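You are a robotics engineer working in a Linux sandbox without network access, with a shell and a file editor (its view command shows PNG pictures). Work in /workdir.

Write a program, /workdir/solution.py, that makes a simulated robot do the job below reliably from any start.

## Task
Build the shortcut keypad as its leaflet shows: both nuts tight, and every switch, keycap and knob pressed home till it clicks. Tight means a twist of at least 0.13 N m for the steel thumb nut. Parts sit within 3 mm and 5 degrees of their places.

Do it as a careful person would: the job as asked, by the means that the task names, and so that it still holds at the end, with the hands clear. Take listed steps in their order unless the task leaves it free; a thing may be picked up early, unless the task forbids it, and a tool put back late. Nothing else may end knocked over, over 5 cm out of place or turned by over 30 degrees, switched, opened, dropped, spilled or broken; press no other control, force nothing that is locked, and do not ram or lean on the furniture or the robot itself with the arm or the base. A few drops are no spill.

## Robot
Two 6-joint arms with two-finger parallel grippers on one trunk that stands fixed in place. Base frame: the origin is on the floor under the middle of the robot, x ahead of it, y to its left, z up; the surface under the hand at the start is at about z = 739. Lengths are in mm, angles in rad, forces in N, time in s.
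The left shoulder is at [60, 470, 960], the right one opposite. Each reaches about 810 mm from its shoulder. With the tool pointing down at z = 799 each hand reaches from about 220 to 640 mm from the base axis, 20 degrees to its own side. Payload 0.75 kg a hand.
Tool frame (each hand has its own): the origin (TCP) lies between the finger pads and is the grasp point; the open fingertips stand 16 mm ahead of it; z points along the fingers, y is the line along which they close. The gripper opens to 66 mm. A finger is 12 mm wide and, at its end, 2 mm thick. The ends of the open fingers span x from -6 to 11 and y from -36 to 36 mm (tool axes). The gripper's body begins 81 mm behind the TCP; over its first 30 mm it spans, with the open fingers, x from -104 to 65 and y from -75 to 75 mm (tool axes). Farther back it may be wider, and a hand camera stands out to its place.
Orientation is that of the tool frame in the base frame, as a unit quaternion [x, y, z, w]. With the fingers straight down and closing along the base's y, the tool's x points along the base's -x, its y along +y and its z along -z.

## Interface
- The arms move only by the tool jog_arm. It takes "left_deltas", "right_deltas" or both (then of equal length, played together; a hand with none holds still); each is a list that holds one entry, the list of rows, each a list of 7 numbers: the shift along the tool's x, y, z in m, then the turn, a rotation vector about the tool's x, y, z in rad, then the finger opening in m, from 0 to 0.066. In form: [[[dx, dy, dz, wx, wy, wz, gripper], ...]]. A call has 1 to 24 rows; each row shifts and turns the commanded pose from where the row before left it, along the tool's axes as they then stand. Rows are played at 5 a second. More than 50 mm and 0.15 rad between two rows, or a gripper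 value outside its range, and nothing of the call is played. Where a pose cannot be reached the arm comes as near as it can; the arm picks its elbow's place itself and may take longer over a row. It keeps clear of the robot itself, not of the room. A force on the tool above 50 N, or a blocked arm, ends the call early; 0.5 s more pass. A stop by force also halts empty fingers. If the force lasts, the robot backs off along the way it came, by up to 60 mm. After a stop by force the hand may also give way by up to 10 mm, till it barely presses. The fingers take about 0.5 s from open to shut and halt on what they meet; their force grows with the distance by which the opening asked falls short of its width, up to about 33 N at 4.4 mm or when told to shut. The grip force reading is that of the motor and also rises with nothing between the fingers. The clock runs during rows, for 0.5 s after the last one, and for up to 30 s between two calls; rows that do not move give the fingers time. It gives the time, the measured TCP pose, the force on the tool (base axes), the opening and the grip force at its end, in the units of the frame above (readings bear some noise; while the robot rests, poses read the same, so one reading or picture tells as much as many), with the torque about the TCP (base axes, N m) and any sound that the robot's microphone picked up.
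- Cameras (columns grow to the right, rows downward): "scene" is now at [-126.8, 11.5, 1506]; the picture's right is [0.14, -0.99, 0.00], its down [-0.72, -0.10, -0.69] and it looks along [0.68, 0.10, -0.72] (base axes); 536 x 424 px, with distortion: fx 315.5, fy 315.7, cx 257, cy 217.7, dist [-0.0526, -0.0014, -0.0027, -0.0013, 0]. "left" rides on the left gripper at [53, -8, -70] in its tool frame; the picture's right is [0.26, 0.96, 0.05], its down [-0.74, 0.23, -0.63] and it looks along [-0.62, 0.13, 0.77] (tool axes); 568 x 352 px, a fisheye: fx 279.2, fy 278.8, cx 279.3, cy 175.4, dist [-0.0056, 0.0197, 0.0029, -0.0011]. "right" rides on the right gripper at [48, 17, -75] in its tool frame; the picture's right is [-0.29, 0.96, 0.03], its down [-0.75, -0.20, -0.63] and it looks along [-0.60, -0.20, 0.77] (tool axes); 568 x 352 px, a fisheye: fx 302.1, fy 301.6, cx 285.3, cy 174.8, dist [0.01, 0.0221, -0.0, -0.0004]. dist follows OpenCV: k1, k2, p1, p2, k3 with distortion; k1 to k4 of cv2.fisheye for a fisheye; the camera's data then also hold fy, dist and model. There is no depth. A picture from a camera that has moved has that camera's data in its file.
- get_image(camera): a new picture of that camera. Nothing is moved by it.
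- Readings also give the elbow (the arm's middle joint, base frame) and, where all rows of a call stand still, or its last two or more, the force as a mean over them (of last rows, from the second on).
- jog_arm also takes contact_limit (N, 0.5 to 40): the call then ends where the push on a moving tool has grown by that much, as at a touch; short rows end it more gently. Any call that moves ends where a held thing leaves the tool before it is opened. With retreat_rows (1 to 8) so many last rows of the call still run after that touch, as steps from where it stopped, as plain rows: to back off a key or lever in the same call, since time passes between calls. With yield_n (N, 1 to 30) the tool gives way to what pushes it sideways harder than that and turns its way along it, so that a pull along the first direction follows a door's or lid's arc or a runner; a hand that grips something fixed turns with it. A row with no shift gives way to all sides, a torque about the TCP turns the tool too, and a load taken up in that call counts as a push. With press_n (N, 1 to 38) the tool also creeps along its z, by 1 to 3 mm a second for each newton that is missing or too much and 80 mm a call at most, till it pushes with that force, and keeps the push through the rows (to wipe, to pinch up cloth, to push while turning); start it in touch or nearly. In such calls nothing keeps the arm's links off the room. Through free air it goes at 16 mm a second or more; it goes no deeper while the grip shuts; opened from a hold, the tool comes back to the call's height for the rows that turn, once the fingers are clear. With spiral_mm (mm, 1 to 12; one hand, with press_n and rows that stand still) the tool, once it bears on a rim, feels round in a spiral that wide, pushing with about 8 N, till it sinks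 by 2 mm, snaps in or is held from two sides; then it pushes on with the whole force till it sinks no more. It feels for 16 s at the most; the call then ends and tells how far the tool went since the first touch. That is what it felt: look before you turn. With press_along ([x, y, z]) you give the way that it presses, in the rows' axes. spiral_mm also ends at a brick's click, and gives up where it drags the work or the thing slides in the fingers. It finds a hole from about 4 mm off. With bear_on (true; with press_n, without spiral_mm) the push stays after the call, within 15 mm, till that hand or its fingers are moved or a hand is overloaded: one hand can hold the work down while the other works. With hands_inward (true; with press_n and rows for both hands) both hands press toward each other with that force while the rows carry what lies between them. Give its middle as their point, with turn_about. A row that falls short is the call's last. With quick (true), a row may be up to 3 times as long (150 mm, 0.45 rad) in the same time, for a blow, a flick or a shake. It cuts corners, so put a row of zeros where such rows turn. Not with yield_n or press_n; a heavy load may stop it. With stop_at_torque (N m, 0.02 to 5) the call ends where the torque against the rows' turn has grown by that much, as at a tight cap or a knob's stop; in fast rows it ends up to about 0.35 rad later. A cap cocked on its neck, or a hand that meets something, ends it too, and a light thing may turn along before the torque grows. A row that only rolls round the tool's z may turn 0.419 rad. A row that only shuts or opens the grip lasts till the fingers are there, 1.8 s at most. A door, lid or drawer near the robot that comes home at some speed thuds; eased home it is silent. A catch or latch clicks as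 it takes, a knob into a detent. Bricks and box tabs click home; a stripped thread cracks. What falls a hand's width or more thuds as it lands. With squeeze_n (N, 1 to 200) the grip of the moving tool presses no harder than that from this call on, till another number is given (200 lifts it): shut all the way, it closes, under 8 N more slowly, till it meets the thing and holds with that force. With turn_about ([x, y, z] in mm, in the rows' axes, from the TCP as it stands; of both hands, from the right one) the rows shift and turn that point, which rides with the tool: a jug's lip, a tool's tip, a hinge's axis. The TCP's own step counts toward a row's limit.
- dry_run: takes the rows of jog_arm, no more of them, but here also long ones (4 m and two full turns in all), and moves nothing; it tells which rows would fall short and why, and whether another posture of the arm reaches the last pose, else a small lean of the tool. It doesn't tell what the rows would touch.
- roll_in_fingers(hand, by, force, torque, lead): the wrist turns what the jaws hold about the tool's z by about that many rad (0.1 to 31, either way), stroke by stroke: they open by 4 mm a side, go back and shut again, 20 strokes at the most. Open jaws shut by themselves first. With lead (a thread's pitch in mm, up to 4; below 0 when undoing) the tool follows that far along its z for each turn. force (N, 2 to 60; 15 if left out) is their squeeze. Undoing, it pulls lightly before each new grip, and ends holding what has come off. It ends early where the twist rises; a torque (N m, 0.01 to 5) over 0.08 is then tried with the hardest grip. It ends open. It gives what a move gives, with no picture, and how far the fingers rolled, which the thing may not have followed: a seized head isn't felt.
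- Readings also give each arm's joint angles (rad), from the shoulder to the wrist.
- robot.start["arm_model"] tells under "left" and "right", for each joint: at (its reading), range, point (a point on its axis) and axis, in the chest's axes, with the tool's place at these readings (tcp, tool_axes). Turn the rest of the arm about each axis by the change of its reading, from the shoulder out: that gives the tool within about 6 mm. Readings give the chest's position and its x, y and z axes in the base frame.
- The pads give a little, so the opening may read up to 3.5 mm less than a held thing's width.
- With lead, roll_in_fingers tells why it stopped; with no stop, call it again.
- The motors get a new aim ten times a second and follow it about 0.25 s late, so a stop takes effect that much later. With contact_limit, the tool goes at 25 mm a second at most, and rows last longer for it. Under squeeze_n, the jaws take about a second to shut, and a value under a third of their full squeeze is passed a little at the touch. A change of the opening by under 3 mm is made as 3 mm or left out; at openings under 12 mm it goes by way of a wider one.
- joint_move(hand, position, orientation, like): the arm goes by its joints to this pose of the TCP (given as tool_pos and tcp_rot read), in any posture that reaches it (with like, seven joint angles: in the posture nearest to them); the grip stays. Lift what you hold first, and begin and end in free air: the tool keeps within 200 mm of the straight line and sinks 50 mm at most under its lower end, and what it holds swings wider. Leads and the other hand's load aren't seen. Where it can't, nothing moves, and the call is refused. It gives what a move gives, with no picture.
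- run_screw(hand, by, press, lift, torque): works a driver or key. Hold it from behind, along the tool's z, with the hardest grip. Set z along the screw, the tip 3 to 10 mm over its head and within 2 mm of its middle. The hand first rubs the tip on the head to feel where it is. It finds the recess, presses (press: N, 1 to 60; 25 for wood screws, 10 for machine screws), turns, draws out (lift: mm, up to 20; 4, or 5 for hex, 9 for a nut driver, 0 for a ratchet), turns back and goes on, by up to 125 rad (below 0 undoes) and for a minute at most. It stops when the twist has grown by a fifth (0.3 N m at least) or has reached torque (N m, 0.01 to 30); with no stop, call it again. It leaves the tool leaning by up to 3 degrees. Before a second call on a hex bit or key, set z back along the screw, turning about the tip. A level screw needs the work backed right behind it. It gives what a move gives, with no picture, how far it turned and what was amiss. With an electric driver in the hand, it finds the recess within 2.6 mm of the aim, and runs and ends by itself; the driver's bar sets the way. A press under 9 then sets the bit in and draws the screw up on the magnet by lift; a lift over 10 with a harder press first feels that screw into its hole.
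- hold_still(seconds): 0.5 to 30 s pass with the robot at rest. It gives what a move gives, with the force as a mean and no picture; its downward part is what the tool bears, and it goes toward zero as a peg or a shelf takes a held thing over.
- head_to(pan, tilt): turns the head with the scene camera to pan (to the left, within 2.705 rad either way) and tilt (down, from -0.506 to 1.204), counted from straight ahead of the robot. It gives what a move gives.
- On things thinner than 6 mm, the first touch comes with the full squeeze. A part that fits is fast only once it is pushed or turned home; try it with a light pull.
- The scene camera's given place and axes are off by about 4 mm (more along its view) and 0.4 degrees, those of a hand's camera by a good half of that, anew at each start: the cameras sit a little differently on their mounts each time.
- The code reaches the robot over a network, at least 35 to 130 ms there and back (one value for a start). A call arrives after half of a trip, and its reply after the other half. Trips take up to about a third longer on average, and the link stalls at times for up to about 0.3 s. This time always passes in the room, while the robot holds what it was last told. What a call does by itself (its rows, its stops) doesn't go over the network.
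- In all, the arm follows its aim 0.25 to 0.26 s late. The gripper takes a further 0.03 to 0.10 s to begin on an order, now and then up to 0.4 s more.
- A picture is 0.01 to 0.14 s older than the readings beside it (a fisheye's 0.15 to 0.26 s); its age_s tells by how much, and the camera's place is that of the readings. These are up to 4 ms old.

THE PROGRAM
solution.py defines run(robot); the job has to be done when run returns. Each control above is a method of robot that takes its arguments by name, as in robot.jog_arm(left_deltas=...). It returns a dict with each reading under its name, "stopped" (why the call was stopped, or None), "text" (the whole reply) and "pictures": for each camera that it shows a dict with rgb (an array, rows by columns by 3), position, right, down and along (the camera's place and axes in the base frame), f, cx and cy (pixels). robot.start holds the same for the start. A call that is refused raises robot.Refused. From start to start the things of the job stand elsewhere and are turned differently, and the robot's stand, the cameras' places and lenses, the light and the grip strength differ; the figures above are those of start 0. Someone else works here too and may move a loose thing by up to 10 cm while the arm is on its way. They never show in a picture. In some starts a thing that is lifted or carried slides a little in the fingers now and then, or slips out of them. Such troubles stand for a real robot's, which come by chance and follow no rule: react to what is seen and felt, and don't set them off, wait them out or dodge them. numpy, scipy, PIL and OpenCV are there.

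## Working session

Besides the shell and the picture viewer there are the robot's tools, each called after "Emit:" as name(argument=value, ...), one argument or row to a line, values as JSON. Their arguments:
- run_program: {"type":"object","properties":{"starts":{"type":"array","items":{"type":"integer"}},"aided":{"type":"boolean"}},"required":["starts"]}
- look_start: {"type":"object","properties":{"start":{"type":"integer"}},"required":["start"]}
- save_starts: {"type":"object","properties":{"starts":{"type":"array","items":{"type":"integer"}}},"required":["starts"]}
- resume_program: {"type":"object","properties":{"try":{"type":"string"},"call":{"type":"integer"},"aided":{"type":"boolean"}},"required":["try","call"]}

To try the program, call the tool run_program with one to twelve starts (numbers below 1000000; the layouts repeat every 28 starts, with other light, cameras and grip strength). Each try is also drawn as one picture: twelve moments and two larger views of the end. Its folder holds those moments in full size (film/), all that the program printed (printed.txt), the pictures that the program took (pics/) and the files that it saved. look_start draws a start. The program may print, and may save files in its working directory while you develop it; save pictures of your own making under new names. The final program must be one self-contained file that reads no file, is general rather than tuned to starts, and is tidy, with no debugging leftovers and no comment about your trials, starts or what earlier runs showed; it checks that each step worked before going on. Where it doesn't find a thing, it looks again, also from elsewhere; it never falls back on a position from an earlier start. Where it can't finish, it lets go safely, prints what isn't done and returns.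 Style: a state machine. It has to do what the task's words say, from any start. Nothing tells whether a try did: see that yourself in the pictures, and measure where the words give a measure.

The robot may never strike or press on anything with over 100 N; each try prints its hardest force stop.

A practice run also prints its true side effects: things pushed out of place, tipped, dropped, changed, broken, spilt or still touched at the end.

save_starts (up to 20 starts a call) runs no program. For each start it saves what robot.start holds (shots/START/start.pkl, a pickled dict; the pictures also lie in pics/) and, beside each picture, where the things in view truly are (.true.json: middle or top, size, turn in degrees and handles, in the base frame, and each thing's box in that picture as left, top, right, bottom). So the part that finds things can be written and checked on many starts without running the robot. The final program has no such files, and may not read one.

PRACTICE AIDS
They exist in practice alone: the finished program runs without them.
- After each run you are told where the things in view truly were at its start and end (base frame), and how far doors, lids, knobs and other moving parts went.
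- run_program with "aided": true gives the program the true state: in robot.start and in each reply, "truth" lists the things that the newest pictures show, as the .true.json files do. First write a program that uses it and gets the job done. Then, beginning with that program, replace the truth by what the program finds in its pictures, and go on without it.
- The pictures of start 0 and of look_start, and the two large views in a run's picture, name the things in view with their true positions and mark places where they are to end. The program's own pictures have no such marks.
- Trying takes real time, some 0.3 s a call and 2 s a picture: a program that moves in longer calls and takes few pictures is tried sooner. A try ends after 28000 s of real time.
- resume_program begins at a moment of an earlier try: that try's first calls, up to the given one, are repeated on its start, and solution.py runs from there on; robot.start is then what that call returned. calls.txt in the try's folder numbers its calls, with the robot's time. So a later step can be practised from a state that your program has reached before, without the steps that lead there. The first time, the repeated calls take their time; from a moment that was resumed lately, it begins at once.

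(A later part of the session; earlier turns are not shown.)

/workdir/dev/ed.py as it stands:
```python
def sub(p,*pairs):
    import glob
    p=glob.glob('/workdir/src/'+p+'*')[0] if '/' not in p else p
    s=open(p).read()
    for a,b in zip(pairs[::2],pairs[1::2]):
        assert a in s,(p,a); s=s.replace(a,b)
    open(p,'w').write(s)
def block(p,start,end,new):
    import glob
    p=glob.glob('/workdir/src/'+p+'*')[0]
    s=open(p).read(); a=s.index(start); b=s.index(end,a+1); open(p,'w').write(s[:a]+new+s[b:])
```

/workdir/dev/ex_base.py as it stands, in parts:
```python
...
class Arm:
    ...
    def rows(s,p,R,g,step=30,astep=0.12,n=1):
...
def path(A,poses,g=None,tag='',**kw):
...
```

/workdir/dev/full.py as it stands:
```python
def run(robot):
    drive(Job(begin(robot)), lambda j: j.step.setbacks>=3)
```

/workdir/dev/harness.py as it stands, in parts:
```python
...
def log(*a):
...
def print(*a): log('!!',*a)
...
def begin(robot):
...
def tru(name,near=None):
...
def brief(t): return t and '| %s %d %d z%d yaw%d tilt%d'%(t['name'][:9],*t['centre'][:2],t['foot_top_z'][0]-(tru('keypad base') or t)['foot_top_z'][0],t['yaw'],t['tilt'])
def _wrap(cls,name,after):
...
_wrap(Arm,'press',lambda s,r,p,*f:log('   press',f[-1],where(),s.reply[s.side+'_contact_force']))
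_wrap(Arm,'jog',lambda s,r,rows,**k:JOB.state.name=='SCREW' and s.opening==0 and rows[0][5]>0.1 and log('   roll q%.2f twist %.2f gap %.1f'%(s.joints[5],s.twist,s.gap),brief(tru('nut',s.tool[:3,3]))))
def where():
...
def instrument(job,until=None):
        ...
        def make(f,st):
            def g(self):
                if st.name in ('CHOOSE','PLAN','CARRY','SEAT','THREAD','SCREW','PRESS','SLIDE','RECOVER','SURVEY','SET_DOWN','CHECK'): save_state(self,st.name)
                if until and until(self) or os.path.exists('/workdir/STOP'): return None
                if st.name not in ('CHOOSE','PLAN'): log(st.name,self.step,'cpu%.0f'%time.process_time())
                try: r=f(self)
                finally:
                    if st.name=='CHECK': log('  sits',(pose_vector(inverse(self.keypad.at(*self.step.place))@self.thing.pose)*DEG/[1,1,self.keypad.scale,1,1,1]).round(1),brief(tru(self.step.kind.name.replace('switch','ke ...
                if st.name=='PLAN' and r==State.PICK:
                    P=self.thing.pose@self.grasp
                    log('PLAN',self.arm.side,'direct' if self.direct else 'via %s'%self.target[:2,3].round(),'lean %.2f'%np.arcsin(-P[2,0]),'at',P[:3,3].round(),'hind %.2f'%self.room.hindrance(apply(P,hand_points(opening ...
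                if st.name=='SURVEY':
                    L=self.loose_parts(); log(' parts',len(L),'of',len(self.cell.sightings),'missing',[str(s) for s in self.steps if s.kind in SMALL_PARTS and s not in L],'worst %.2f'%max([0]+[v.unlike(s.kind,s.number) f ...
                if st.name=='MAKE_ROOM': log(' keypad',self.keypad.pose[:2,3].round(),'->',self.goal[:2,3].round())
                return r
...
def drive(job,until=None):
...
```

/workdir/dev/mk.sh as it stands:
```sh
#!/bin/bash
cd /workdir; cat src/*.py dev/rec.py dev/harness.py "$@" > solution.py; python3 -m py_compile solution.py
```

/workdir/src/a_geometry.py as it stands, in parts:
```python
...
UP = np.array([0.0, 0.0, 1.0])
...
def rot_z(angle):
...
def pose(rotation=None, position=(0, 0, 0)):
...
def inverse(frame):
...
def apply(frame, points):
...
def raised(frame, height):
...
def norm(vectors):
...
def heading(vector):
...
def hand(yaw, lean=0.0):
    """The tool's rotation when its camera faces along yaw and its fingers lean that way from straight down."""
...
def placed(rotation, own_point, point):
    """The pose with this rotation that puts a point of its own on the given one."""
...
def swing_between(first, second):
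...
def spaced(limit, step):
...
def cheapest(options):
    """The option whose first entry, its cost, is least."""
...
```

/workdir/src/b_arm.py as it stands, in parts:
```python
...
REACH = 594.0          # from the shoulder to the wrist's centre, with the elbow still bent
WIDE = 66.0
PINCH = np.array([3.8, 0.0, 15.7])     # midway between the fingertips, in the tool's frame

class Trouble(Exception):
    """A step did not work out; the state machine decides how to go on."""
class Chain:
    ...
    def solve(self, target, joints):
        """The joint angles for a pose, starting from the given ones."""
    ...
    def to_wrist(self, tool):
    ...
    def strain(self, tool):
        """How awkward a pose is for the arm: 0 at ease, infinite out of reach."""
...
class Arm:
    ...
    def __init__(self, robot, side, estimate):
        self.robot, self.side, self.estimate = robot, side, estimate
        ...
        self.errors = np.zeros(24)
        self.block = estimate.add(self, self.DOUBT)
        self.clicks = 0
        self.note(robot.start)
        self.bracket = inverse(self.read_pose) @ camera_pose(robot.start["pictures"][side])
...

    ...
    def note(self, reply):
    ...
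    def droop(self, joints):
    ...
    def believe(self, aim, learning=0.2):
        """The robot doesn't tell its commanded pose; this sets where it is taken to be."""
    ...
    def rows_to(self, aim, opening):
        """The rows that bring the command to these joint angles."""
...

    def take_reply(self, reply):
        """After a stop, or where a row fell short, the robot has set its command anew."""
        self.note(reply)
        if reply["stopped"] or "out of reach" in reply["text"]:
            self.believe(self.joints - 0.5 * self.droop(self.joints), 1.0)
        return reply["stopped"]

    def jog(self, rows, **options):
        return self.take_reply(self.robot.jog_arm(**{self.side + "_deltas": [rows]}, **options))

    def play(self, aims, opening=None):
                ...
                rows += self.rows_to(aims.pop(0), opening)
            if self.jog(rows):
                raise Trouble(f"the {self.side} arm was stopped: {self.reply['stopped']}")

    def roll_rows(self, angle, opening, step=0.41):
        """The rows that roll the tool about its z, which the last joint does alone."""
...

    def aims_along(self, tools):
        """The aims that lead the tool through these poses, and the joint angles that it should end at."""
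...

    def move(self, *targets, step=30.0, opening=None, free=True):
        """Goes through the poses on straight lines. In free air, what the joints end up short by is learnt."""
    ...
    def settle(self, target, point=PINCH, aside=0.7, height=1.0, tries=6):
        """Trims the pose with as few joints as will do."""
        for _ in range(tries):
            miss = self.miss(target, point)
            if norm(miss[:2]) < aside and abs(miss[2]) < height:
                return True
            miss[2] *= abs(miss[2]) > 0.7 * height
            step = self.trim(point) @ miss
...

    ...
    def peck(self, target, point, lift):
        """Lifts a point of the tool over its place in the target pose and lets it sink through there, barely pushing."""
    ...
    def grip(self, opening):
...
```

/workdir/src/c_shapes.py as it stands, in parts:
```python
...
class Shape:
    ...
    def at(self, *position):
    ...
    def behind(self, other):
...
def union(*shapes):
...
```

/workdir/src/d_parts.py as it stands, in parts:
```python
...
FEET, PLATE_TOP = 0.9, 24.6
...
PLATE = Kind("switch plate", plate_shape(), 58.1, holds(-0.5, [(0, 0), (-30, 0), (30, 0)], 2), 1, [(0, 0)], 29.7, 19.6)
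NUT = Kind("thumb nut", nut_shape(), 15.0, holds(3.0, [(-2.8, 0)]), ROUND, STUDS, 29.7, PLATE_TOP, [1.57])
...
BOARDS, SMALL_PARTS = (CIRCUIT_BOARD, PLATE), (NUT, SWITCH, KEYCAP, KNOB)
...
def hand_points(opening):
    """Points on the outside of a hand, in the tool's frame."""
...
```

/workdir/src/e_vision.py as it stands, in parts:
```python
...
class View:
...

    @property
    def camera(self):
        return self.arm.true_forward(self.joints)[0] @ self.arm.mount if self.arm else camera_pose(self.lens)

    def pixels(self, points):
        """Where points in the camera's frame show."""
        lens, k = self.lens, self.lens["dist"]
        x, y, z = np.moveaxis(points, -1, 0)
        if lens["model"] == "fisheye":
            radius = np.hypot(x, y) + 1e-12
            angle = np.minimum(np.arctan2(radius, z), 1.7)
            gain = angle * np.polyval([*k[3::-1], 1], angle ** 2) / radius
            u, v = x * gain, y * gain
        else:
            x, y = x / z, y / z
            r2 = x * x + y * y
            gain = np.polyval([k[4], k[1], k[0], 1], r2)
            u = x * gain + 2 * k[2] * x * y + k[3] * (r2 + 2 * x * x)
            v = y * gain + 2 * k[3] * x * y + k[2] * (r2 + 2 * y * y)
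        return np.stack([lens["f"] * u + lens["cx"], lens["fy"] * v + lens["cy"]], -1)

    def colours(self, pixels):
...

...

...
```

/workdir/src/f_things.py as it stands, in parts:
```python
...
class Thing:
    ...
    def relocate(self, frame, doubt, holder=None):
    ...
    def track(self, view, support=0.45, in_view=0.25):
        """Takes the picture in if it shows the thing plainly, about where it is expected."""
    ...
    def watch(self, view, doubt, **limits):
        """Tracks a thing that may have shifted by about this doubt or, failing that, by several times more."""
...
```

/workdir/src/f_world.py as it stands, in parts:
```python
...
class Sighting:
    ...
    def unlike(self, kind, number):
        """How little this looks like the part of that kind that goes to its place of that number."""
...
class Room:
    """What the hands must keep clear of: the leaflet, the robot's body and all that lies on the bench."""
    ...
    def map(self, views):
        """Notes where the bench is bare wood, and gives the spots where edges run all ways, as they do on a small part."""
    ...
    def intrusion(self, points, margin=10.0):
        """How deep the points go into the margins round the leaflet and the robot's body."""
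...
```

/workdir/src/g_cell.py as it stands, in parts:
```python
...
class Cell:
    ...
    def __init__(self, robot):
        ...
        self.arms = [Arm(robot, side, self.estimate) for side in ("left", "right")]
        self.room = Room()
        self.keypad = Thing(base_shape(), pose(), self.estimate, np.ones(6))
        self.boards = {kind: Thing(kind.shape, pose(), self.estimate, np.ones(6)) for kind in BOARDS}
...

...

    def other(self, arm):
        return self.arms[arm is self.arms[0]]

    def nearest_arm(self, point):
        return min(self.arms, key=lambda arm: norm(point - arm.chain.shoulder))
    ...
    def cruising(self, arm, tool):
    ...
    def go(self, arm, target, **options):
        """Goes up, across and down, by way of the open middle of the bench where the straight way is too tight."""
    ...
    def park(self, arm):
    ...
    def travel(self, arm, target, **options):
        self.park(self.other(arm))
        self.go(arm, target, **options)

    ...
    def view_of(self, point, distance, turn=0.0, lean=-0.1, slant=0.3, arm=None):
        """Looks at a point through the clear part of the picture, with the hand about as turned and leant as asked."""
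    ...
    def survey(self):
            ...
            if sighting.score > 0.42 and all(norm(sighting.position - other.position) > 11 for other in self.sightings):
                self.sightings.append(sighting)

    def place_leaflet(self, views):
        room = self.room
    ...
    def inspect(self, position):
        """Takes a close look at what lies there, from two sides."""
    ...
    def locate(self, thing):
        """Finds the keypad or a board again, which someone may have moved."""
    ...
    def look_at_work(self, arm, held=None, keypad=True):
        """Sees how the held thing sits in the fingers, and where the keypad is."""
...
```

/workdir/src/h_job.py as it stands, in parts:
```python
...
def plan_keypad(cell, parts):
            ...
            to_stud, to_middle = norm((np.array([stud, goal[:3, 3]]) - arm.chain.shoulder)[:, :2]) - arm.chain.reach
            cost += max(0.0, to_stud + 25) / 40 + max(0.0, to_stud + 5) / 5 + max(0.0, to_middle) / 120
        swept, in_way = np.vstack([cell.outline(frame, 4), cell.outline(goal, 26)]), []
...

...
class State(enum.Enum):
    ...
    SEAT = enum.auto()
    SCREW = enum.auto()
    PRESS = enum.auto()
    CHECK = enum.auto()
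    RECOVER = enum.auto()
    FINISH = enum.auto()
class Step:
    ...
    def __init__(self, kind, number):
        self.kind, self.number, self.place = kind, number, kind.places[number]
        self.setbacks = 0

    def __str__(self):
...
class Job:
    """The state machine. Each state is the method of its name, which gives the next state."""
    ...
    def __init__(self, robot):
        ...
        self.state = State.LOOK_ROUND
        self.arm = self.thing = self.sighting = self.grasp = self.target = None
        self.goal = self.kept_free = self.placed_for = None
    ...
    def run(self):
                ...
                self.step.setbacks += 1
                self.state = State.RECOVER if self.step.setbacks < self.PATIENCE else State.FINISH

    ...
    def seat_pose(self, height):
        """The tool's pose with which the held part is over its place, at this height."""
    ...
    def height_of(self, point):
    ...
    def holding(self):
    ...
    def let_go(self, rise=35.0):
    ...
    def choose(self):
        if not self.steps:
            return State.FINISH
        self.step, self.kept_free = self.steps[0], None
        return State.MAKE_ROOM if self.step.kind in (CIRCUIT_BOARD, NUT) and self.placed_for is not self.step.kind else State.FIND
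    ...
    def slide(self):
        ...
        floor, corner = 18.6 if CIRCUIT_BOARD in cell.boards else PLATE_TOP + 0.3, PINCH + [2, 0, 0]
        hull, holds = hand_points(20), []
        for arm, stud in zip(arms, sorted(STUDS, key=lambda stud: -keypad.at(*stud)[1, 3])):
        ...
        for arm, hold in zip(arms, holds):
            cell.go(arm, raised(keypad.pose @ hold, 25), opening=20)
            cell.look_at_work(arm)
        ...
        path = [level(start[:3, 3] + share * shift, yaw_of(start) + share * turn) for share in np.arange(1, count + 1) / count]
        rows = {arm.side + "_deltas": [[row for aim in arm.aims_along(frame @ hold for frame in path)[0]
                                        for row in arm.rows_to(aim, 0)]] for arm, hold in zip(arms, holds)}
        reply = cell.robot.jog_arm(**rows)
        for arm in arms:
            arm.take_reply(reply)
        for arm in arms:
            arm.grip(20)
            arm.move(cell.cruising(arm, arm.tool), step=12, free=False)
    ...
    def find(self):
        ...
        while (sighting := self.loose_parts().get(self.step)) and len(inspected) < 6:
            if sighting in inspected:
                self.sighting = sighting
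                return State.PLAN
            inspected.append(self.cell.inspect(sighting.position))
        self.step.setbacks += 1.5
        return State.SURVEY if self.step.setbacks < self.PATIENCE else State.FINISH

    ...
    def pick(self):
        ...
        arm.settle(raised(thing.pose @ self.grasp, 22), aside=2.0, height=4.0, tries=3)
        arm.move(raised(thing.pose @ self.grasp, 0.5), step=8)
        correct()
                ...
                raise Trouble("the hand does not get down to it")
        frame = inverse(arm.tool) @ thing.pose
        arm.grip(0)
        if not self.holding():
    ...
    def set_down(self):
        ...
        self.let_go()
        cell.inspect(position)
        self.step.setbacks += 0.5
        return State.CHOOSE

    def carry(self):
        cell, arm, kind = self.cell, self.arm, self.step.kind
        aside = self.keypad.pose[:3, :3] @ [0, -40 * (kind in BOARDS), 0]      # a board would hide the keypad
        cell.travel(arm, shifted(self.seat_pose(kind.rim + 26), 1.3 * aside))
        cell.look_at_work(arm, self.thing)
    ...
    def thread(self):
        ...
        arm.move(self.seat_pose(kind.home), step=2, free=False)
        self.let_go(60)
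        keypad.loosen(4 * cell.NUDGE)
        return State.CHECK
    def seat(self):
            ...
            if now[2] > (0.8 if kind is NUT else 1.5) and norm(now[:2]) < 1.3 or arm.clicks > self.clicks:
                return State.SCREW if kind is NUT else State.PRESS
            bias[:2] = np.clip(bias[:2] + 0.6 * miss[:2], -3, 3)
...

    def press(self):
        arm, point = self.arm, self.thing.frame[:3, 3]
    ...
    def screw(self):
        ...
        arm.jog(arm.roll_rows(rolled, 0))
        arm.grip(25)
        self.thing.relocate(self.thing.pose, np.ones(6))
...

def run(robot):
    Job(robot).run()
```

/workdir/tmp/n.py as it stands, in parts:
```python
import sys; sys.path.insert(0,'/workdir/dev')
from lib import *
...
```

```bash
cd /workdir && cp -r src tmp/src_041 && cat > tmp/e.py <<'E'
import sys; sys.path.insert(0,'/workdir/dev')
from ed import *
sub('b_arm',
'''        self.clicks = 0
        self.note''','''        self.clicks, self.partner = 0, None
        self.note''',
'''    def take_reply(self, reply):
        """After a stop, or where a row fell short, the robot has set its command anew."""
        self.note(reply)
        if reply["stopped"] or "out of reach" in reply["text"]:
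            self.believe(self.joints - 0.5 * self.droop(self.joints), 1.0)
        return reply["stopped"]

    def jog(self, rows, **options):
        return self.take_reply(self.robot.jog_arm(**{self.side + "_deltas": [rows]}, **options))
''','''    def jog(self, rows, partner_rows=None):
        """After a stop, or where a row fell short, the robot has set its command anew."""
        moving = {self: rows, self.partner: partner_rows}
        reply = self.robot.jog_arm(**{arm.side + "_deltas": [own] for arm, own in moving.items() if own})
        for arm, own in moving.items():
            arm.note(reply)
            if reply["stopped"] or own and "out of reach" in reply["text"]:
                arm.believe(arm.joints - 0.5 * arm.droop(arm.joints), 1.0)
        if reply["stopped"]:
            raise Trouble(f"the {self.side} arm was stopped: {reply['stopped']}")
''',
'''            if self.jog(rows):
                raise Trouble(f"the {self.side} arm was stopped: {self.reply['stopped']}")
''','''            self.jog(rows)
''',
'''        for _ in range(tries):
            miss = self.miss(target, point)
''','''        for _ in range(tries):
            if norm(swing_between(self.tool[:3, 2], target[:3, 2])) > 0.03:
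                self.move(target, step=6)
            miss = self.miss(target, point)
''')
block('b_arm','    def roll_rows','    def aims_along','''    @property
    def roll_left(self):
        """How far the tool can still roll clockwise."""
        return ROLL + self.chain.sign * self.joints[5]

    def roll(self, angle):
        """Rolls the tool about its z, which the last joint does alone."""
        count = max(1, int(np.ceil(abs(angle) / 0.41)))
        turn = round(angle / count, 4)
        self.believe(self.chain.solve(self.command @ pose(rot_z(count * turn)),
                                      self.aim - np.eye(6)[5] * self.chain.sign * count * turn), self.learning)
        self.jog([[0, 0, 0, 0, 0, turn, self.opening / 1000]] * count)

    def steady_twist(self):
        twists = [self.twist]
        for _ in range(3):
            self.roll(0.0)
            twists.append(self.twist)
        return np.mean(twists)

''')
sub('b_arm','WIDE = 66.0\n','ROLL = 2.5             # how far the last joint is turned either way\nWIDE = 66.0\n')
sub('g_cell','''        self.room = Room()
''','''        self.arms[1].partner, self.arms[0].partner = self.arms
        self.room = Room()
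''','''    def other(self, arm):
        return self.arms[arm is self.arms[0]]

''','','self.park(self.other(arm))','self.park(arm.partner)',
'''        self.sightings.append(sighting)
        return sighting
''','''        if sighting.score > 0.5:
            self.sightings.append(sighting)
        return sighting
''')
sub('h_job',
'max(0.0, to_stud + 25) / 40 + max(0.0, to_stud + 5) / 5','max(0.0, to_stud + 45) / 40 + max(0.0, to_stud + 22) / 5',
'''    SCREW = enum.auto()
    PRESS = enum.auto()
    CHECK = enum.auto()
''','''    START_THREAD = enum.auto()
    TIGHTEN = enum.auto()
    PRESS = enum.auto()
    PUSH_HOME = enum.auto()
    CHECK = enum.auto()
    TICK_OFF = enum.auto()
''',
'''        self.setbacks = 0
''','''        self.setbacks, self.placed, self.fast = 0, False, kind in BOARDS
''',
'self.sighting = self.grasp = self.target = None','self.sighting = self.grasp = self.source = self.target = None',
'''        rows = {arm.side + "_deltas": [[row for aim in arm.aims_along(frame @ hold for frame in path)[0]
                                        for row in arm.rows_to(aim, 0)]] for arm, hold in zip(arms, holds)}
        reply = cell.robot.jog_arm(**rows)
        for arm in arms:
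            arm.take_reply(reply)
''','''        arms[0].jog(*([row for aim in arm.aims_along(frame @ hold for frame in path)[0] for row in arm.rows_to(aim, 0)]
                      for arm, hold in zip(arms, holds)))
''',
'hand_points(20), []','hand_points(25), []','25), opening=20)','25), opening=25)','arm.grip(20)','arm.grip(25)',
'''            if sighting in inspected:
                self.sighting = sighting
                return State.PLAN
''','''            if sighting in inspected:
                if sighting.unlike(self.step.kind, self.step.number) > 0.7 + 0.1 * self.step.setbacks:
                    break
                self.sighting = sighting
                return State.PLAN
''',
'arm.move(raised(thing.pose @ self.grasp, 0.5), step=8)','arm.move(raised(thing.pose @ self.grasp, 0.5), step=8, free=False)',
'''        frame = inverse(arm.tool) @ thing.pose
''','''        self.source, frame = thing.pose, inverse(arm.tool) @ thing.pose
''',
'''        cell.inspect(position)
        self.step.setbacks += 0.5
        return State.CHOOSE
''','''        if self.step.kind in SMALL_PARTS:
            cell.inspect(position)
        self.step.setbacks += 0.5
        return State.RECOVER if self.target is self.source else State.CHOOSE
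''',
'''        aside = self.keypad.pose[:3, :3] @ [0, -40 * (kind in BOARDS), 0]      # a board would hide the keypad
''','''        across = self.keypad.pose[:3, 1] * (kind in BOARDS)      # a board would hide the keypad
        aside = -40 * across * np.sign(across @ arm.chain.to_wrist(self.seat_pose(kind.rim)))
''',
'''        self.let_go(60)
''','''        self.step.placed = True
        self.let_go(60)
''',
'return State.SCREW if kind is NUT else State.PRESS','return State.START_THREAD if kind is NUT else State.PRESS')
block('h_job','    def press(self):','def run(robot)','''    def press_till_click(self, point, forces):
        arm = self.arm
        for force in forces:
            if arm.clicks == self.clicks:
                arm.press(point, force - 4, force)
        arm.press(point, 0)
        self.step.fast = arm.clicks > self.clicks

    def press(self):
        self.step.placed = True
        self.press_till_click(self.thing.frame[:3, 3], (8, 16, 22, 28, 33))
        self.let_go()
        return State.CHECK

    def fingertips_over(self, arm, spot, leans):
        """Brings the shut fingertips just over a spot of the keypad, and gives the pose in which they touch it."""
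        hull, position = hand_points(0), self.keypad.at(*spot)[:3, 3]
        bearing = heading(position - arm.chain.shoulder)
        tools = [(lean, placed(hand(bearing + yaw, lean), PINCH, position)) for yaw in spaced(0.8, 0.4) for lean in leans]
        turn = cheapest((arm.chain.strain(tool) + 0.8 * lean + self.room.intrusion(apply(tool, hull)), tool[:3, :3])
                        for lean, tool in tools)[1]
        self.cell.go(arm, raised(placed(turn, PINCH, position), 12), opening=0)
        self.cell.look_at_work(arm)
        tool = placed(turn, PINCH, self.keypad.at(*spot)[:3, 3] + 4 * abs(turn[2, 0]) * UP)
        arm.move(raised(tool, 3), step=6)
        arm.settle(raised(tool, 3), aside=0.8, height=1.5)
        arm.peck(tool, PINCH, 3)

    def push_home(self):
        """Pushes the part down from above with the shut fingertips."""
        self.cell.park(self.arm.partner)
        top = self.height_of(self.thing.pose[:3, 3]) + self.step.kind.shape.points[:, 2].max()
        self.clicks = self.arm.clicks
        self.fingertips_over(self.arm, (*self.step.place, top), np.arange(0, 0.8, 0.1))
        self.press_till_click(PINCH, (8, 16, 22, 28, 33, 38))
        self.arm.move(raised(self.arm.tool, 35), step=10, free=False)
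        if not self.step.fast:
            raise Trouble("it did not click")
        return State.CHECK

    def start_thread(self):
        self.step.placed = True
        self.arm.roll(self.arm.roll_left)
        self.let_go()
        return State.CHECK

    def tighten(self):
        """Runs the nut down stroke by stroke, while the other hand keeps the keypad from turning along."""
        cell, keypad, place = self.cell, self.keypad, self.step.place
        arm = self.arm = cell.nearest_arm(keypad.at(*place)[:3, 3])
        point, height = np.array([1.0, 0.0, PINCH[2]]), self.height_of(self.thing.pose[:3, 3])
        turn = hand(heading(keypad.at(*place)[:3, 3] - arm.chain.shoulder) + ROLL)
        rolled, twists = 0.0, []

        def hold():
            return placed(turn, point, keypad.at(*place, max(height - 0.08 * rolled, NUT.home) + 2.2)[:3, 3])

        cell.park(arm)
        self.fingertips_over(arm.partner, (-0.72 * place[0], 6, PLATE_TOP), np.arange(0.4, 0.8, 0.1))
        arm.partner.press(PINCH, 6, 12)
        cell.go(arm, raised(hold(), 18), opening=26)
        cell.look_at_work(arm)
        arm.move(hold(), step=8)
        while len(twists) < 7 and max(twists, default=0) < 0.24 and rolled < 70:
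            stride = 0.12 if twists else 0.8
            if arm.opening == 0 and arm.roll_left < stride - 0.2:
                arm.grip(26)
                arm.roll(arm.roll_left - 2 * ROLL)
            if arm.opening:
                arm.settle(hold(), point, 1.0, 1.0, 4)
                arm.grip(0)
            if not self.holding():
                raise Trouble("the fingers have come off it")
            arm.roll(stride)
            rolled += stride
            if twists or arm.twist > 0.09:
                twist = arm.steady_twist()
                twists += [twist] * bool(twists or twist > 0.11)
                self.step.fast |= twist > 0.165
        arm.grip(26)
        for each in (arm, arm.partner):
            each.move(cell.cruising(each, each.tool), step=10, free=False)
        if not self.step.fast:
            raise Trouble("it does not get tight")
        return State.CHECK

    def check(self):
        """Sees from two sides whether the part sits at its place."""
        cell, keypad, thing, step, kind = self.cell, self.keypad, self.thing, self.step, self.step.kind
        bare, home = keypad.shape, np.r_[step.place, kind.home + (0 if step.fast else 1.5)]
        views = [cell.view_of(keypad.at(*home)[:3, 3], 190 if kind in BOARDS else 150, turn, 0.1, arm=self.arm)
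                 for turn in (-0.6, 0.6)]
        keypad.shape, thing.shape = union(bare, kind.shape.at(*home)), kind.shape.behind(bare.at(*-home))
        seen = [keypad.watch(view, cell.NUDGE, support=0.4, in_view=0.1) for view in views]
        thing.relocate(keypad.at(*home), [1.0, 1.0, 2.5, 0.03, 0.03, 0.03])
        seen += [thing.track(view, 0.4) for view in views]
        keypad.shape, thing.shape = bare, kind.shape
        corners = thing.scale * kind.shape.points
        if sum(seen) < 3 or norm(apply(inverse(keypad.at(*home)) @ thing.pose, corners) - corners).max() > (2.5 if step.fast else 3.5):
            step.placed, step.fast = False, kind in BOARDS
            raise Trouble("it does not sit at its place")
        return State.TICK_OFF if step.fast else State.TIGHTEN if kind is NUT else State.PUSH_HOME

    def tick_off(self):
        step, kind = self.step, self.step.kind
        self.keypad.shape = union(self.keypad.shape, kind.shape.at(*step.place, kind.home))
        self.steps.remove(step)
        self.cell.boards.pop(kind, None)
        return State.SURVEY if kind is PLATE else State.CHOOSE

    def recover(self):
        """Frees the hands and makes sure of the keypad; a part that is still held goes back to where it lay."""
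        cell, held = self.cell, self.thing and self.thing.holder and self.holding() and not self.step.placed
        for arm in cell.arms:
            if not (held and arm is self.arm):
                arm.grip(max(arm.opening, arm.gap + 7))
            arm.move(cell.cruising(arm, arm.tool), step=10, free=False)
        if held:
            self.target = self.source if self.direct else self.target
            return State.SET_DOWN
        if self.thing and self.thing.holder:
            self.thing.relocate(self.thing.pose, [10, 10, 10, 0.05, 0.05, 0.1])
        if len(cell.palettes) < 2:
            return State.LOOK_ROUND
        cell.locate(self.keypad)
        self.placed_for = None
        return State.CHECK if self.step.placed else State.CHOOSE

    def finish(self):
        if self.steps:
            print("Not done:", ", ".join(map(str, self.steps)))
        self.state = None
        for arm in self.cell.arms:
            arm.grip(max(arm.opening, arm.gap + 7))
            self.cell.park(arm)


''')
sub('h_job','self.state = State.RECOVER if self.step.setbacks < self.PATIENCE else State.FINISH','self.state = self.state and (State.RECOVER if self.step.setbacks < self.PATIENCE else State.FINISH)')
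sub('/workdir/dev/harness.py',
"""_wrap(Arm,'jog',lambda s,r,rows,**k:JOB.state.name=='SCREW' and s.opening==0 and rows[0][5]>0.1 and log('   roll q%.2f twist %.2f gap %.1f'%(s.joints[5],s.twist,s.gap),brief(tru('nut',s.tool[:3,3]))))""",
"""_wrap(Arm,'steady_twist',lambda s,r:log('   twist q%.2f %.3f gap %.1f'%(s.joints[5],r,s.gap)))""",
"'SCREW','PRESS'","'START_THREAD','TIGHTEN','PUSH_HOME','PRESS'",
"if st.name not in ('CHOOSE','PLAN'):","if st.name not in ('CHOOSE','PLAN','TICK_OFF'):")
E
python3 tmp/e.py; cat src/c_shapes.py src/e_vision.py; grep -n "CHOOSE\|CHECK" runs/041_start32/out.txt | head; ls runs/041_start{29,32,37}/dbg | grep CHOOSE | tr '\n' ' '
```

```text
# ---------------------------------------------------------------- shapes

class Shape:
    """Points along a thing's edges, with the two faces that meet there, and the convex solids that can hide them."""

    def __init__(self, points, tangents, faces, solids=()):
        self.points, self.tangents, self.faces, self.solids = points, tangents, faces, list(solids)

    def moved(self, frame):
        turn, shift = frame[:3, :3].T, frame[:3, 3]
        return Shape(self.points @ turn + shift, self.tangents @ turn, self.faces @ turn,
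                     [planes @ np.linalg.inv(frame) for planes in self.solids])

    def at(self, *position):
        return self.moved(pose(position=position))

    def hides(self, points, eye, margin=-0.08):
        hidden = np.zeros(len(points), bool)
        for planes in self.solids:
            here = points @ planes[:, :3].T + planes[:, 3] - margin
            rise = planes[:, :3] @ eye + planes[:, 3] - margin - here
            crossing = -here / np.where(np.abs(rise) < 1e-9, 1e-9, rise)
            hidden |= np.where(rise <= -1e-9, crossing, 0).max(1, initial=0) < np.where(rise > -1e-9, crossing, 1).min(1)
        return hidden

    def facing(self, eye):
        return np.einsum("nfk,nk->nf", self.faces, unit(eye - self.points))

    def outline_from(self, eye, lowest):
        return self.part((self.facing(eye).prod(1) < 0) & (self.points[:, 2] > lowest))

    def behind(self, other):
        return Shape(self.points, self.tangents, self.faces, self.solids + other.solids)

    def part(self, kept):
        return Shape(self.points[kept], self.tangents[kept], self.faces[kept])

    def seen_from(self, eye):
        """The points and tangents of the outlines and creases that show from there."""
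        facing = self.facing(eye)
        crease = np.einsum("nk,nk->n", self.faces[:, 0], self.faces[:, 1])
        shown = (facing.max(1) > 0) & ((facing.min(1) <= 0) | (crease > 0.999) | (crease < 0.75) & (facing.min(1) > 0.15))
        shown[shown] = ~self.hides(self.points[shown], eye)
        return self.points[shown], self.tangents[shown]


def union(*shapes):
    return Shape(*(np.concatenate([getattr(shape, name) for shape in shapes]) for name in ("points", "tangents", "faces")),
                 [solid for shape in shapes for solid in shape.solids])


def edges(starts, ends, faces, step, solids=()):
    counts = np.maximum(1, np.round(norm(ends - starts) / step)).astype(int)
    edge = np.repeat(np.arange(len(counts)), counts)
    share = np.concatenate([(np.arange(count) + 0.5) / count for count in counts])[:, None]
    return Shape(starts[edge] + share * (ends - starts)[edge], unit(ends - starts)[edge], faces[edge], solids)


def solid(*rings, step=1.2):
    """The convex solid over outlines that are stacked from the bottom up."""
    rings = np.array(rings, float)
    onward = np.roll(rings, -1, 1)
    sides = unit(np.cross(onward[1:] - rings[1:] + onward[:-1] - rings[:-1], rings[1:] - rings[:-1]))
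    lid = np.broadcast_to(UP, sides[:1].shape)
    stack = np.concatenate([-lid, sides, lid])
    faces = np.concatenate([np.stack([stack[:-1], stack[1:]], 2), np.stack([np.roll(sides, 1, 1), sides], 2)])
    planes = np.concatenate([sides, -(sides * rings[:-1]).sum(2, keepdims=True)], 2).reshape(-1, 4)
    planes = np.vstack([planes, [0, 0, -1, rings[0, 0, 2]], [0, 0, 1, -rings[-1, 0, 2]]])
    return edges(np.concatenate([rings, rings[:-1]]).reshape(-1, 3), np.concatenate([onward, rings[1:]]).reshape(-1, 3),
                 faces.reshape(-1, 2, 3), step, [planes])


def mark(ring, step=1.2):
    """The rim of a hole or of a print on a top face."""
    return edges(ring, np.roll(ring, -1, 0), np.broadcast_to(UP, (len(ring), 2, 3)), step)


def oblong(length, width, z, x=0.0, y=0.0):
    return np.array([[1, -1, 0], [1, 1, 0], [-1, 1, 0], [-1, -1, 0]]) * [length / 2, width / 2, 0] + [x, y, z]


def square(width, z, x=0.0, y=0.0):
    return oblong(width, width, z, x, y)


def circle(diameter, z, x=0.0, y=0.0, corners=12):
    angles = np.arange(corners) * 2 * np.pi / corners
    return np.stack([np.cos(angles), np.sin(angles), 0 * angles], 1) * diameter / 2 / np.cos(np.pi / corners) + [x, y, z]


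def cylinder(diameter, bottom, top, x=0.0, y=0.0, corners=12, step=2.5):
    return solid(circle(diameter, bottom, x, y, corners), circle(diameter, top, x, y, corners), step=step)


# ---------------------------------------------------------------- vision

class View:
    """A picture, with the pose of its camera and the pixels that the hand leaves clear."""

    def __init__(self, picture, arm=None):
        self.lens, self.arm = picture, arm
        self.image = cv2.GaussianBlur(picture["rgb"].astype(np.float32), (0, 0), 0.7)
        self.clear = np.ones(self.image.shape[:2], np.uint8)
        if arm:
            self.joints, self.gap = arm.joints, arm.gap
            self.clear = cv2.circle(0 * self.clear, (round(picture["cx"]), round(picture["cy"])),
                                    round(1.08 * picture["f"]), 1, -1)

    @property
    def camera(self):
        return self.arm.true_forward(self.joints)[0] @ self.arm.mount if self.arm else camera_pose(self.lens)

    def pixels(self, points):
        """Where points in the camera's frame show."""
        lens, k = self.lens, self.lens["dist"]
        x, y, z = np.moveaxis(points, -1, 0)
        if lens["model"] == "fisheye":
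            radius = np.hypot(x, y) + 1e-12
            angle = np.minimum(np.arctan2(radius, z), 1.7)
            gain = angle * np.polyval([*k[3::-1], 1], angle ** 2) / radius
            u, v = x * gain, y * gain
        else:
            x, y = x / z, y / z
            r2 = x * x + y * y
            gain = np.polyval([k[4], k[1], k[0], 1], r2)
            u = x * gain + 2 * k[2] * x * y + k[3] * (r2 + 2 * x * x)
            v = y * gain + 2 * k[3] * x * y + k[2] * (r2 + 2 * y * y)
        return np.stack([lens["f"] * u + lens["cx"], lens["fy"] * v + lens["cy"]], -1)

    def colours(self, pixels):
        return cv2.remap(self.image, pixels.astype(np.float32), None, cv2.INTER_LINEAR)

    def shows(self, pixels):
        return cv2.remap(self.clear, pixels.astype(np.float32), None, cv2.INTER_NEAREST)

    def cover(self, points, margin=2):
        """Marks what lies behind the convex hull of points in the camera's frame as hidden."""
        hull = cv2.convexHull(self.pixels(points).round().astype(np.int32))
        cv2.fillConvexPoly(self.clear, hull, 0)
        cv2.polylines(self.clear, [hull], True, 0, 2 * margin - 1)

    def flatten(self, plane, half, cell):
        """The picture, and what of it is clear, laid on the xy plane of a pose in the camera's frame."""
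        y, x = np.mgrid[-half[1]:half[1] + 1, -half[0]:half[0] + 1] * cell
        pixels = self.pixels(apply(plane, np.stack([x, y, 0 * x], -1)))
        return self.colours(pixels), self.shows(pixels)


def gradient_products(image):
    dx, dy = cv2.Sobel(image, -1, 1, 0) / 8, cv2.Sobel(image, -1, 0, 1) / 8
    return (np.einsum("ijk,ijk->ij", a, b) for a, b in ((dx, dx), (dy, dy), (dx, dy)))


def edge_directions(image, clear, faint=5.0):
    """At each pixel the doubled angle of the colour gradient, as a vector that is 1 long on a plain edge."""
    xx, yy, xy = gradient_products(image)
    weight = cv2.erode(clear, np.ones((3, 3))) / (xx + yy + faint ** 2)
    return cv2.GaussianBlur(np.dstack([xx - yy, 2 * xy]) * weight[..., None], (0, 0), 0.8)


def edge_template(shape, eye, height, cell):
    """A shape's visible edges as they fall on the level plane at that height: their cells and doubled angles."""
    points, tangents = shape.seen_from(eye)
    flat, onward = ((eye + (p - eye) * (height - eye[2]) / (p[:, 2:] - eye[2]))[:, :2] for p in (points, points + tangents))
    angle = 2 * heading((onward - flat).T)
    return np.round(flat / cell).astype(int), -np.stack([np.cos(angle), np.sin(angle)], 1)


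def search(view, shape, guess, radius, cell, yaws, sizes=(1.0,)):
    """The pose near the guess, both in the camera's frame, at which the shape's edges match best, and the score."""
    eye, height = inverse(guess)[:3, 3], np.median(shape.points[:, 2])
    changes = [level((eye[2] - height) * (1 - 1 / size) * unit(eye) / unit(eye)[2], yaw) for size in sizes for yaw in yaws]
    templates = [edge_template(shape.moved(change), eye, height, cell) for change in changes]
    half = np.max([np.abs(cells).max(0) for cells, _ in templates], 0)
    steps = (np.divide(radius, cell) + 1).astype(int)
    directions = edge_directions(*view.flatten(guess @ pose(position=UP * height), half + steps, cell))
    best = (-1.0, guess)
    for change, (cells, angles) in zip(changes, templates):
        template = np.zeros((*(2 * half[::-1] + 1), 2), np.float32)
        np.add.at(template, tuple((cells + half).T[::-1]), angles / len(cells))
        _, score, _, place = cv2.minMaxLoc(cv2.matchTemplate(directions, template, cv2.TM_CCORR))
        if score > best[0]:
            best = (score, guess @ shifted(change, np.r_[np.subtract(place, steps) * cell, 0]))
    return best


def nearest_edges(view, pixels, along, reach):
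    """For each pixel the best edge across its line: the shift to it, how plain it is, and whether all is in view."""
    across = along[:, ::-1] * [1, -1]
    shifts = np.arange(-reach - 1, reach + 1.01, 0.5)
    line = pixels[:, None] + shifts[:, None] * across[:, None]
    profile = sum(view.colours(line + side * along[:, None]) for side in (-1, 0, 1)) / 3
    slope, shifts = norm(profile[:, 2:] - profile[:, :-2]), shifts[2:-2]
    before, here, after = slope[:, :-2], slope[:, 1:-1], slope[:, 2:]
    merit = ((here >= before) & (here > after)) * np.sqrt(here) * np.exp(-0.6 * (shifts / reach) ** 2)
    best = (np.arange(len(pixels)), merit.argmax(1))
    fraction = 0.25 * (before - after)[best] / np.minimum((before - 2 * here + after)[best], -1e-6)
    plain = (merit[best] > 0) * here[best] ** 2 / (here[best] ** 2 + 6.0 ** 2)
    return across, shifts[best[1]] + fraction * (plain > 0), plain, view.shows(line).min(1) > 0


class Fit:
    """A shape's pose in the camera's frame, drawn onto the picture's edges against a prior."""

    STEPS = np.array([0.01, 0.01, 0.01, 1e-4, 1e-4, 1e-4])

    def __init__(self, view, shape, start, prior, covariance, reaches=(5, 3, 2, 2)):
        stiffness = np.linalg.inv(covariance)
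        self.change, self.covariance = pose_vector(inverse(prior) @ start), covariance
        self.pose, self.support, self.in_view = start, 0.0, 0.0
        for reach in reaches:
            points, tangents = shape.seen_from(inverse(self.pose)[:3, 3])
            pixels = view.pixels(apply(self.pose, points))
            along = unit(view.pixels(apply(self.pose, points + 0.2 * tangents)) - pixels)
            across, shifts, plain, shown = nearest_edges(view, pixels, along, reach)
            self.in_view = shown.mean()
            if shown.sum() < 10:
                self.support = 0.0
                return
            worth = plain * shown * min(1.0, 40 / shown.sum()) / 0.5 ** 2

            def misses(step):
                moved = view.pixels(apply(prior @ small_pose(self.change + step), points))
                return ((moved - pixels) * across).sum(1) - shifts

            for _ in range(3):
                miss, jacobian = derivative(misses, self.STEPS)
                weighted = jacobian.T * worth / (1 + (miss / (0.3 * reach)) ** 2) ** 2
                self.covariance = np.linalg.inv(weighted @ jacobian + stiffness)
                self.change = self.change - self.covariance @ (weighted @ miss + stiffness @ self.change)
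            self.pose = prior @ small_pose(self.change)
        self.points, self.hits = points[shown], (plain * np.exp(-0.5 * (misses(0) / 0.7) ** 2))[shown]
        self.support = self.hits.mean()


def follow(views, shape, frame, scale, radius, yaws, doubt, noise=1.3, sizes=(1.0,)):
    """Finds a shape in the first picture and refines its pose in the others. Gives the pose and each picture's fit."""
    covariance, fits = np.diag(np.square(doubt)), []
    for view in views:
        expected = resized(inverse(view.camera) @ frame, 1 / scale)
        cell = max(0.6, norm(expected[:3, 3]) / view.lens["f"], norm(shape.points).max() / 120)
        start = search(view, shape, expected, radius, cell, yaws, sizes)[1]
        fit = Fit(view, shape, start, expected if fits else start, covariance, (3, 2, 2))
        if fit.support > 0.3 or not fits:
            frame, covariance = view.camera @ resized(fit.pose, scale), fit.covariance + np.diag([noise ** 2] * 3 + [0] * 3)
        radius, yaws, sizes = 4 * noise, [0], [1]
        fits.append(fit)
    return frame, fits


25:135 t230 CHECK circuit board cpu29
40:171 t291 CHECK switch plate cpu30
state_123_CHOOSE.pkl state_203_CHOOSE.pkl state_227_CHOOSE.pkl state_310_CHOOSE.pkl state_93_CHOOSE.pkl state_109_CHOOSE.pkl state_140_CHOOSE.pkl state_227_CHOOSE.pkl state_261_CHOOSE.pkl state_378_CHOOSE.pkl state_93_CHOOSE.pkl state_123_CHOOSE.pkl state_208_CHOOSE.pkl state_263_CHOOSE.pkl state_289_CHOOSE.pkl state_92_CHOOSE.pkl 
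```

```bash
cd /workdir && cat > tmp/e.py <<'E'
import sys; sys.path.insert(0,'/workdir/dev')
from ed import *
sub('h_job','self.state = self.state and (State.RECOVER if self.step.setbacks < self.PATIENCE else State.FINISH)',
'self.state = self.state and (State.RECOVER if self.step.setbacks < self.PATIENCE + 3 else State.FINISH)',
'''        if not self.steps:
            return State.FINISH
''','''        if not self.steps or self.step.setbacks >= self.PATIENCE and self.step in self.steps:
            return State.FINISH
''','return State.SURVEY if self.step.setbacks < self.PATIENCE else State.FINISH','return State.SURVEY',
'return State.CHECK if self.step.placed else State.CHOOSE','return State.CHECK if self.step.placed and self.step in self.steps else State.CHOOSE')
open('/workdir/dev/full.py','w').write('''SKIPPED=[]
def until(j):
    if j.state is State.CHOOSE and j.step.setbacks>=3 and j.step in j.steps or j.state is State.CHECK and j.step.setbacks>=4:
        if j.step.kind in BOARDS or len(SKIPPED)>=2: return True
        SKIPPED.append(j.step); log('!! SKIP',j.step); j.steps.remove(j.step); j.step=j.steps[0] if j.steps else j.step
        return State.CHOOSE
def run(robot):
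    drive(Job(begin(robot)), until)
''')
sub('/workdir/dev/harness.py',"if until and until(self) or os.path.exists('/workdir/STOP'): return None",
"""u=until and until(self)
                if isinstance(u,State): return u
                if u or os.path.exists('/workdir/STOP'): return None""")
E
python3 tmp/e.py; dev/mk.sh dev/full.py; ls STOP; df -h /workdir | tail -1
```

```text
/dev/vda        252G  3.8G   78G   5% /
ls: cannot access 'STOP': No such file or directory
```

Emit:
run_program(
  starts=[29,31,32,37],
  aided=true,
)

```text
start 29: the program ran to its end; ended at 2026 s after 1342 calls; force stops 0; side effects: none; picture: runs/042_start29/film.png
truly, at the start (base frame, mm): keypad base middle [494.0, -1.0, 752.0], turned -85.0 degrees; keypad circuit board middle [346.0, 177.0, 757.0], turned -64.0 degrees; switch plate middle [314.0, -191.0, 749.0], turned 76.0 degrees; steel thumb nut middle [465.0, -174.0, 742.0], turned 56.0 degrees; steel thumb nut middle [572.0, 221.0, 742.0], turned -149.0 degrees; green key switch middle [416.0, 35.0, 746.0], turned 60.0 degrees; orange key switch middle [461.0, 257.0, 752.0], turned 134.0 degrees; yellow key switch middle [394.0, -56.0, 746.0], turned 91.0 degrees; red key switch middle [448.0, 192.0, 752.0], turned 60.0 degrees; pink key switch middle [591.0, 260.0, 746.0], turned 177.0 degrees; blue key switch middle [492.0, 200.0, 752.0], turned 117.0 degrees; white key switch middle [524.0, 286.0, 746.0], turned 114.0 degrees; green keycap middle [400.0, -214.0, 742.0], turned 123.0 degrees; orange keycap middle [565.0, 89.0, 742.0], turned 62.0 degrees; yellow keycap middle [434.0, -232.0, 742.0], turned 84.0 degrees; red keycap middle [569.0, -257.0, 742.0], turned -85.0 degrees
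truly, at the end (base frame, mm): keypad base middle [394.0, -3.0, 752.0], turned -83.0 degrees; keypad circuit board middle [394.0, -3.0, 766.0], turned -84.0 degrees; switch plate middle [394.0, -4.0, 760.0], turned -84.0 degrees; steel thumb nut middle [417.0, -100.0, 767.0], turned -138.0 degrees; steel thumb nut middle [395.0, 96.0, 767.0], turned -14.0 degrees; green key switch middle [371.0, 65.0, 764.0], turned 6.0 degrees; orange key switch middle [373.0, 41.0, 764.0], turned 96.0 degrees; yellow key switch middle [376.0, 18.0, 764.0], turned 5.0 degrees; red key switch middle [379.0, -5.0, 764.0], turned -84.0 degrees; pink key switch middle [381.0, -29.0, 764.0], turned -174.0 degrees; blue key switch middle [384.0, -52.0, 764.0], turned -84.0 degrees; white key switch middle [387.0, -76.0, 764.0], turned -174.0 degrees; green keycap middle [314.0, -21.0, 742.0], turned 149.0 degrees; orange keycap middle [570.0, 86.0, 742.0], turned 59.0 degrees; yellow keycap middle [434.0, -232.0, 742.0], turned 84.0 degrees; red keycap middle [569.0, -257.0, 742.0], turned -85.0 degrees

start 31: the program ran to its end; ended at 1602 s after 1061 calls; force stops 0; side effects: none; picture: runs/042_start31/film.png
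truly, at the start (base frame, mm): keypad base middle [469.0, -45.0, 740.0], turned 96.0 degrees; keypad circuit board middle [330.0, 227.0, 745.0], turned -82.0 degrees; switch plate middle [315.0, -3.0, 738.0], turned 90.0 degrees; steel thumb nut middle [266.0, 269.0, 730.0], turned 94.0 degrees; steel thumb nut middle [555.0, -6.0, 730.0], turned 0.0 degrees; blue key switch middle [282.0, 371.0, 734.0], turned 10.0 degrees; orange key switch middle [498.0, 132.0, 734.0], turned -144.0 degrees; yellow key switch middle [417.0, 172.0, 734.0], turned -31.0 degrees; green key switch middle [275.0, 136.0, 734.0], turned 149.0 degrees; pink key switch middle [383.0, 294.0, 734.0], turned 92.0 degrees; red key switch middle [625.0, 341.0, 734.0], turned -56.0 degrees; white key switch middle [508.0, 275.0, 740.0], turned -118.0 degrees; blue keycap middle [451.0, -220.0, 730.0], turned 46.0 degrees; orange keycap middle [430.0, 117.0, 730.0], turned -164.0 degrees; yellow keycap middle [298.0, -139.0, 730.0], turned 127.0 degrees; green keycap middle [356.0, -183.0, 730.0], turned -122.0 degrees
truly, at the end (base frame, mm):

start 32: the program ran to its end; ended at 1629 s after 1148 calls; force stops 0; side effects: none; picture: runs/042_start32/film.png
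truly, at the start (base frame, mm): keypad base middle [475.0, -86.0, 752.0], turned -95.0 degrees; keypad circuit board middle [287.0, -186.0, 747.0], turned 77.0 degrees; switch plate middle [338.0, 82.0, 759.0], turned -93.0 degrees; steel thumb nut middle [473.0, -448.0, 742.0], turned 71.0 degrees; steel thumb nut middle [362.0, -318.0, 742.0], turned 114.0 degrees; blue key switch middle [543.0, -18.0, 746.0], turned 152.0 degrees; orange key switch middle [569.0, 216.0, 746.0], turned -75.0 degrees; yellow key switch middle [542.0, 44.0, 746.0], turned -130.0 degrees; green key switch middle [617.0, 163.0, 746.0], turned -44.0 degrees; pink key switch middle [435.0, 184.0, 752.0], turned 89.0 degrees; red key switch middle [555.0, 88.0, 746.0], turned 128.0 degrees; white key switch middle [281.0, 98.0, 746.0], turned -23.0 degrees; blue keycap middle [370.0, -84.0, 742.0], turned -64.0 degrees; orange keycap middle [539.0, -87.0, 742.0], turned 169.0 degrees; yellow keycap middle [382.0, -151.0, 742.0], turned -127.0 degrees; green keycap middle [402.0, -264.0, 742.0], turned 149.0 degrees
truly, at the end (base frame, mm): keypad base middle [406.0, -9.0, 752.0], turned -93.0 degrees; keypad circuit board middle [406.0, -9.0, 766.0], turned -93.0 degrees; switch plate middle [405.0, -9.0, 760.0], turned -93.0 degrees; steel thumb nut middle [422.0, 89.0, 767.0], turned -138.0 degrees; steel thumb nut middle [413.0, -107.0, 767.0], turned -77.0 degrees; blue key switch middle [393.0, 62.0, 763.0], turned 177.0 degrees; orange key switch middle [392.0, 39.0, 763.0], turned 177.0 degrees; yellow key switch middle [391.0, 15.0, 763.0], turned 178.0 degrees; green key switch middle [390.0, -8.0, 763.0], turned -93.0 degrees; pink key switch middle [388.0, -32.0, 763.0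], turned 87.0 degrees; red key switch middle [387.0, -55.0, 763.0], turned 87.0 degrees; white key switch middle [386.0, -79.0, 763.0], turned -3.0 degrees; blue keycap middle [430.0, -336.0, 742.0], turned -60.0 degrees; orange keycap middle [540.0, -86.0, 742.0], turned 170.0 degrees; yellow keycap middle [379.0, -156.0, 742.0], turned -119.0 degrees; green keycap middle [402.0, -264.0, 742.0], turned 149.0 degrees

start 37: the program ran to its end; ended at 2158 s after 1440 calls; force stops 0; side effects: none; picture: runs/042_start37/film.png
truly, at the start (base frame, mm): keypad base middle [474.0, 52.0, 751.0], turned 91.0 degrees; keypad circuit board middle [282.0, 250.0, 756.0], turned -92.0 degrees; switch plate middle [339.0, -83.0, 749.0], turned -73.0 degrees; steel thumb nut middle [371.0, 158.0, 742.0], turned 155.0 degrees; steel thumb nut middle [483.0, -131.0, 742.0], turned 83.0 degrees; blue key switch middle [418.0, 355.0, 752.0], turned -9.0 degrees; orange key switch middle [479.0, 200.0, 746.0], turned 19.0 degrees; yellow key switch middle [447.0, 198.0, 746.0], turned 23.0 degrees; green key switch middle [573.0, 353.0, 746.0], turned -147.0 degrees; pink key switch middle [291.0, 372.0, 746.0], turned -170.0 degrees; red key switch middle [390.0, 100.0, 746.0], turned -83.0 degrees; white key switch middle [352.0, 264.0, 746.0], turned -72.0 degrees; blue keycap middle [438.0, -112.0, 742.0], turned -113.0 degrees; orange keycap middle [337.0, -217.0, 742.0], turned 6.0 degrees; yellow keycap middle [408.0, 62.0, 742.0], turned -135.0 degrees; green keycap middle [542.0, 83.0, 742.0], turned 103.0 degrees
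truly, at the end (base frame, mm): keypad base middle [406.0, 56.0, 751.0], turned 89.0 degrees; keypad circuit board middle [406.0, 57.0, 765.0], turned 89.0 degrees; switch plate middle [406.0, 56.0, 759.0], turned 89.0 degrees; steel thumb nut middle [396.0, 149.0, 765.0], turned -145.0 degrees; steel thumb nut middle [394.0, -37.0, 765.0], turned 173.0 degrees; blue key switch middle [420.0, -11.0, 762.0], turned 0.0 degrees; orange key switch middle [420.0, 12.0, 762.0], turned -91.0 degrees; yellow key switch middle [420.0, 34.0, 762.0], turned -1.0 degrees; pink key switch middle [421.0, 79.0, 762.0], turned 179.0 degrees; red key switch middle [421.0, 101.0, 762.0], turned 0.0 degrees; white key switch middle [421.0, 123.0, 762.0], turned 89.0 degrees; blue keycap middle [390.0, -387.0, 742.0], turned -94.0 degrees; orange keycap middle [252.0, 182.0, 742.0], turned 30.0 degrees; yellow keycap middle [520.0, 214.0, 742.0], turned -119.0 degrees; green keycap middle [542.0, 83.0, 742.0], turned 103.0 degrees; pink keycap middle [540.0, -142.0, 742.0], turned -77.0 degrees
```

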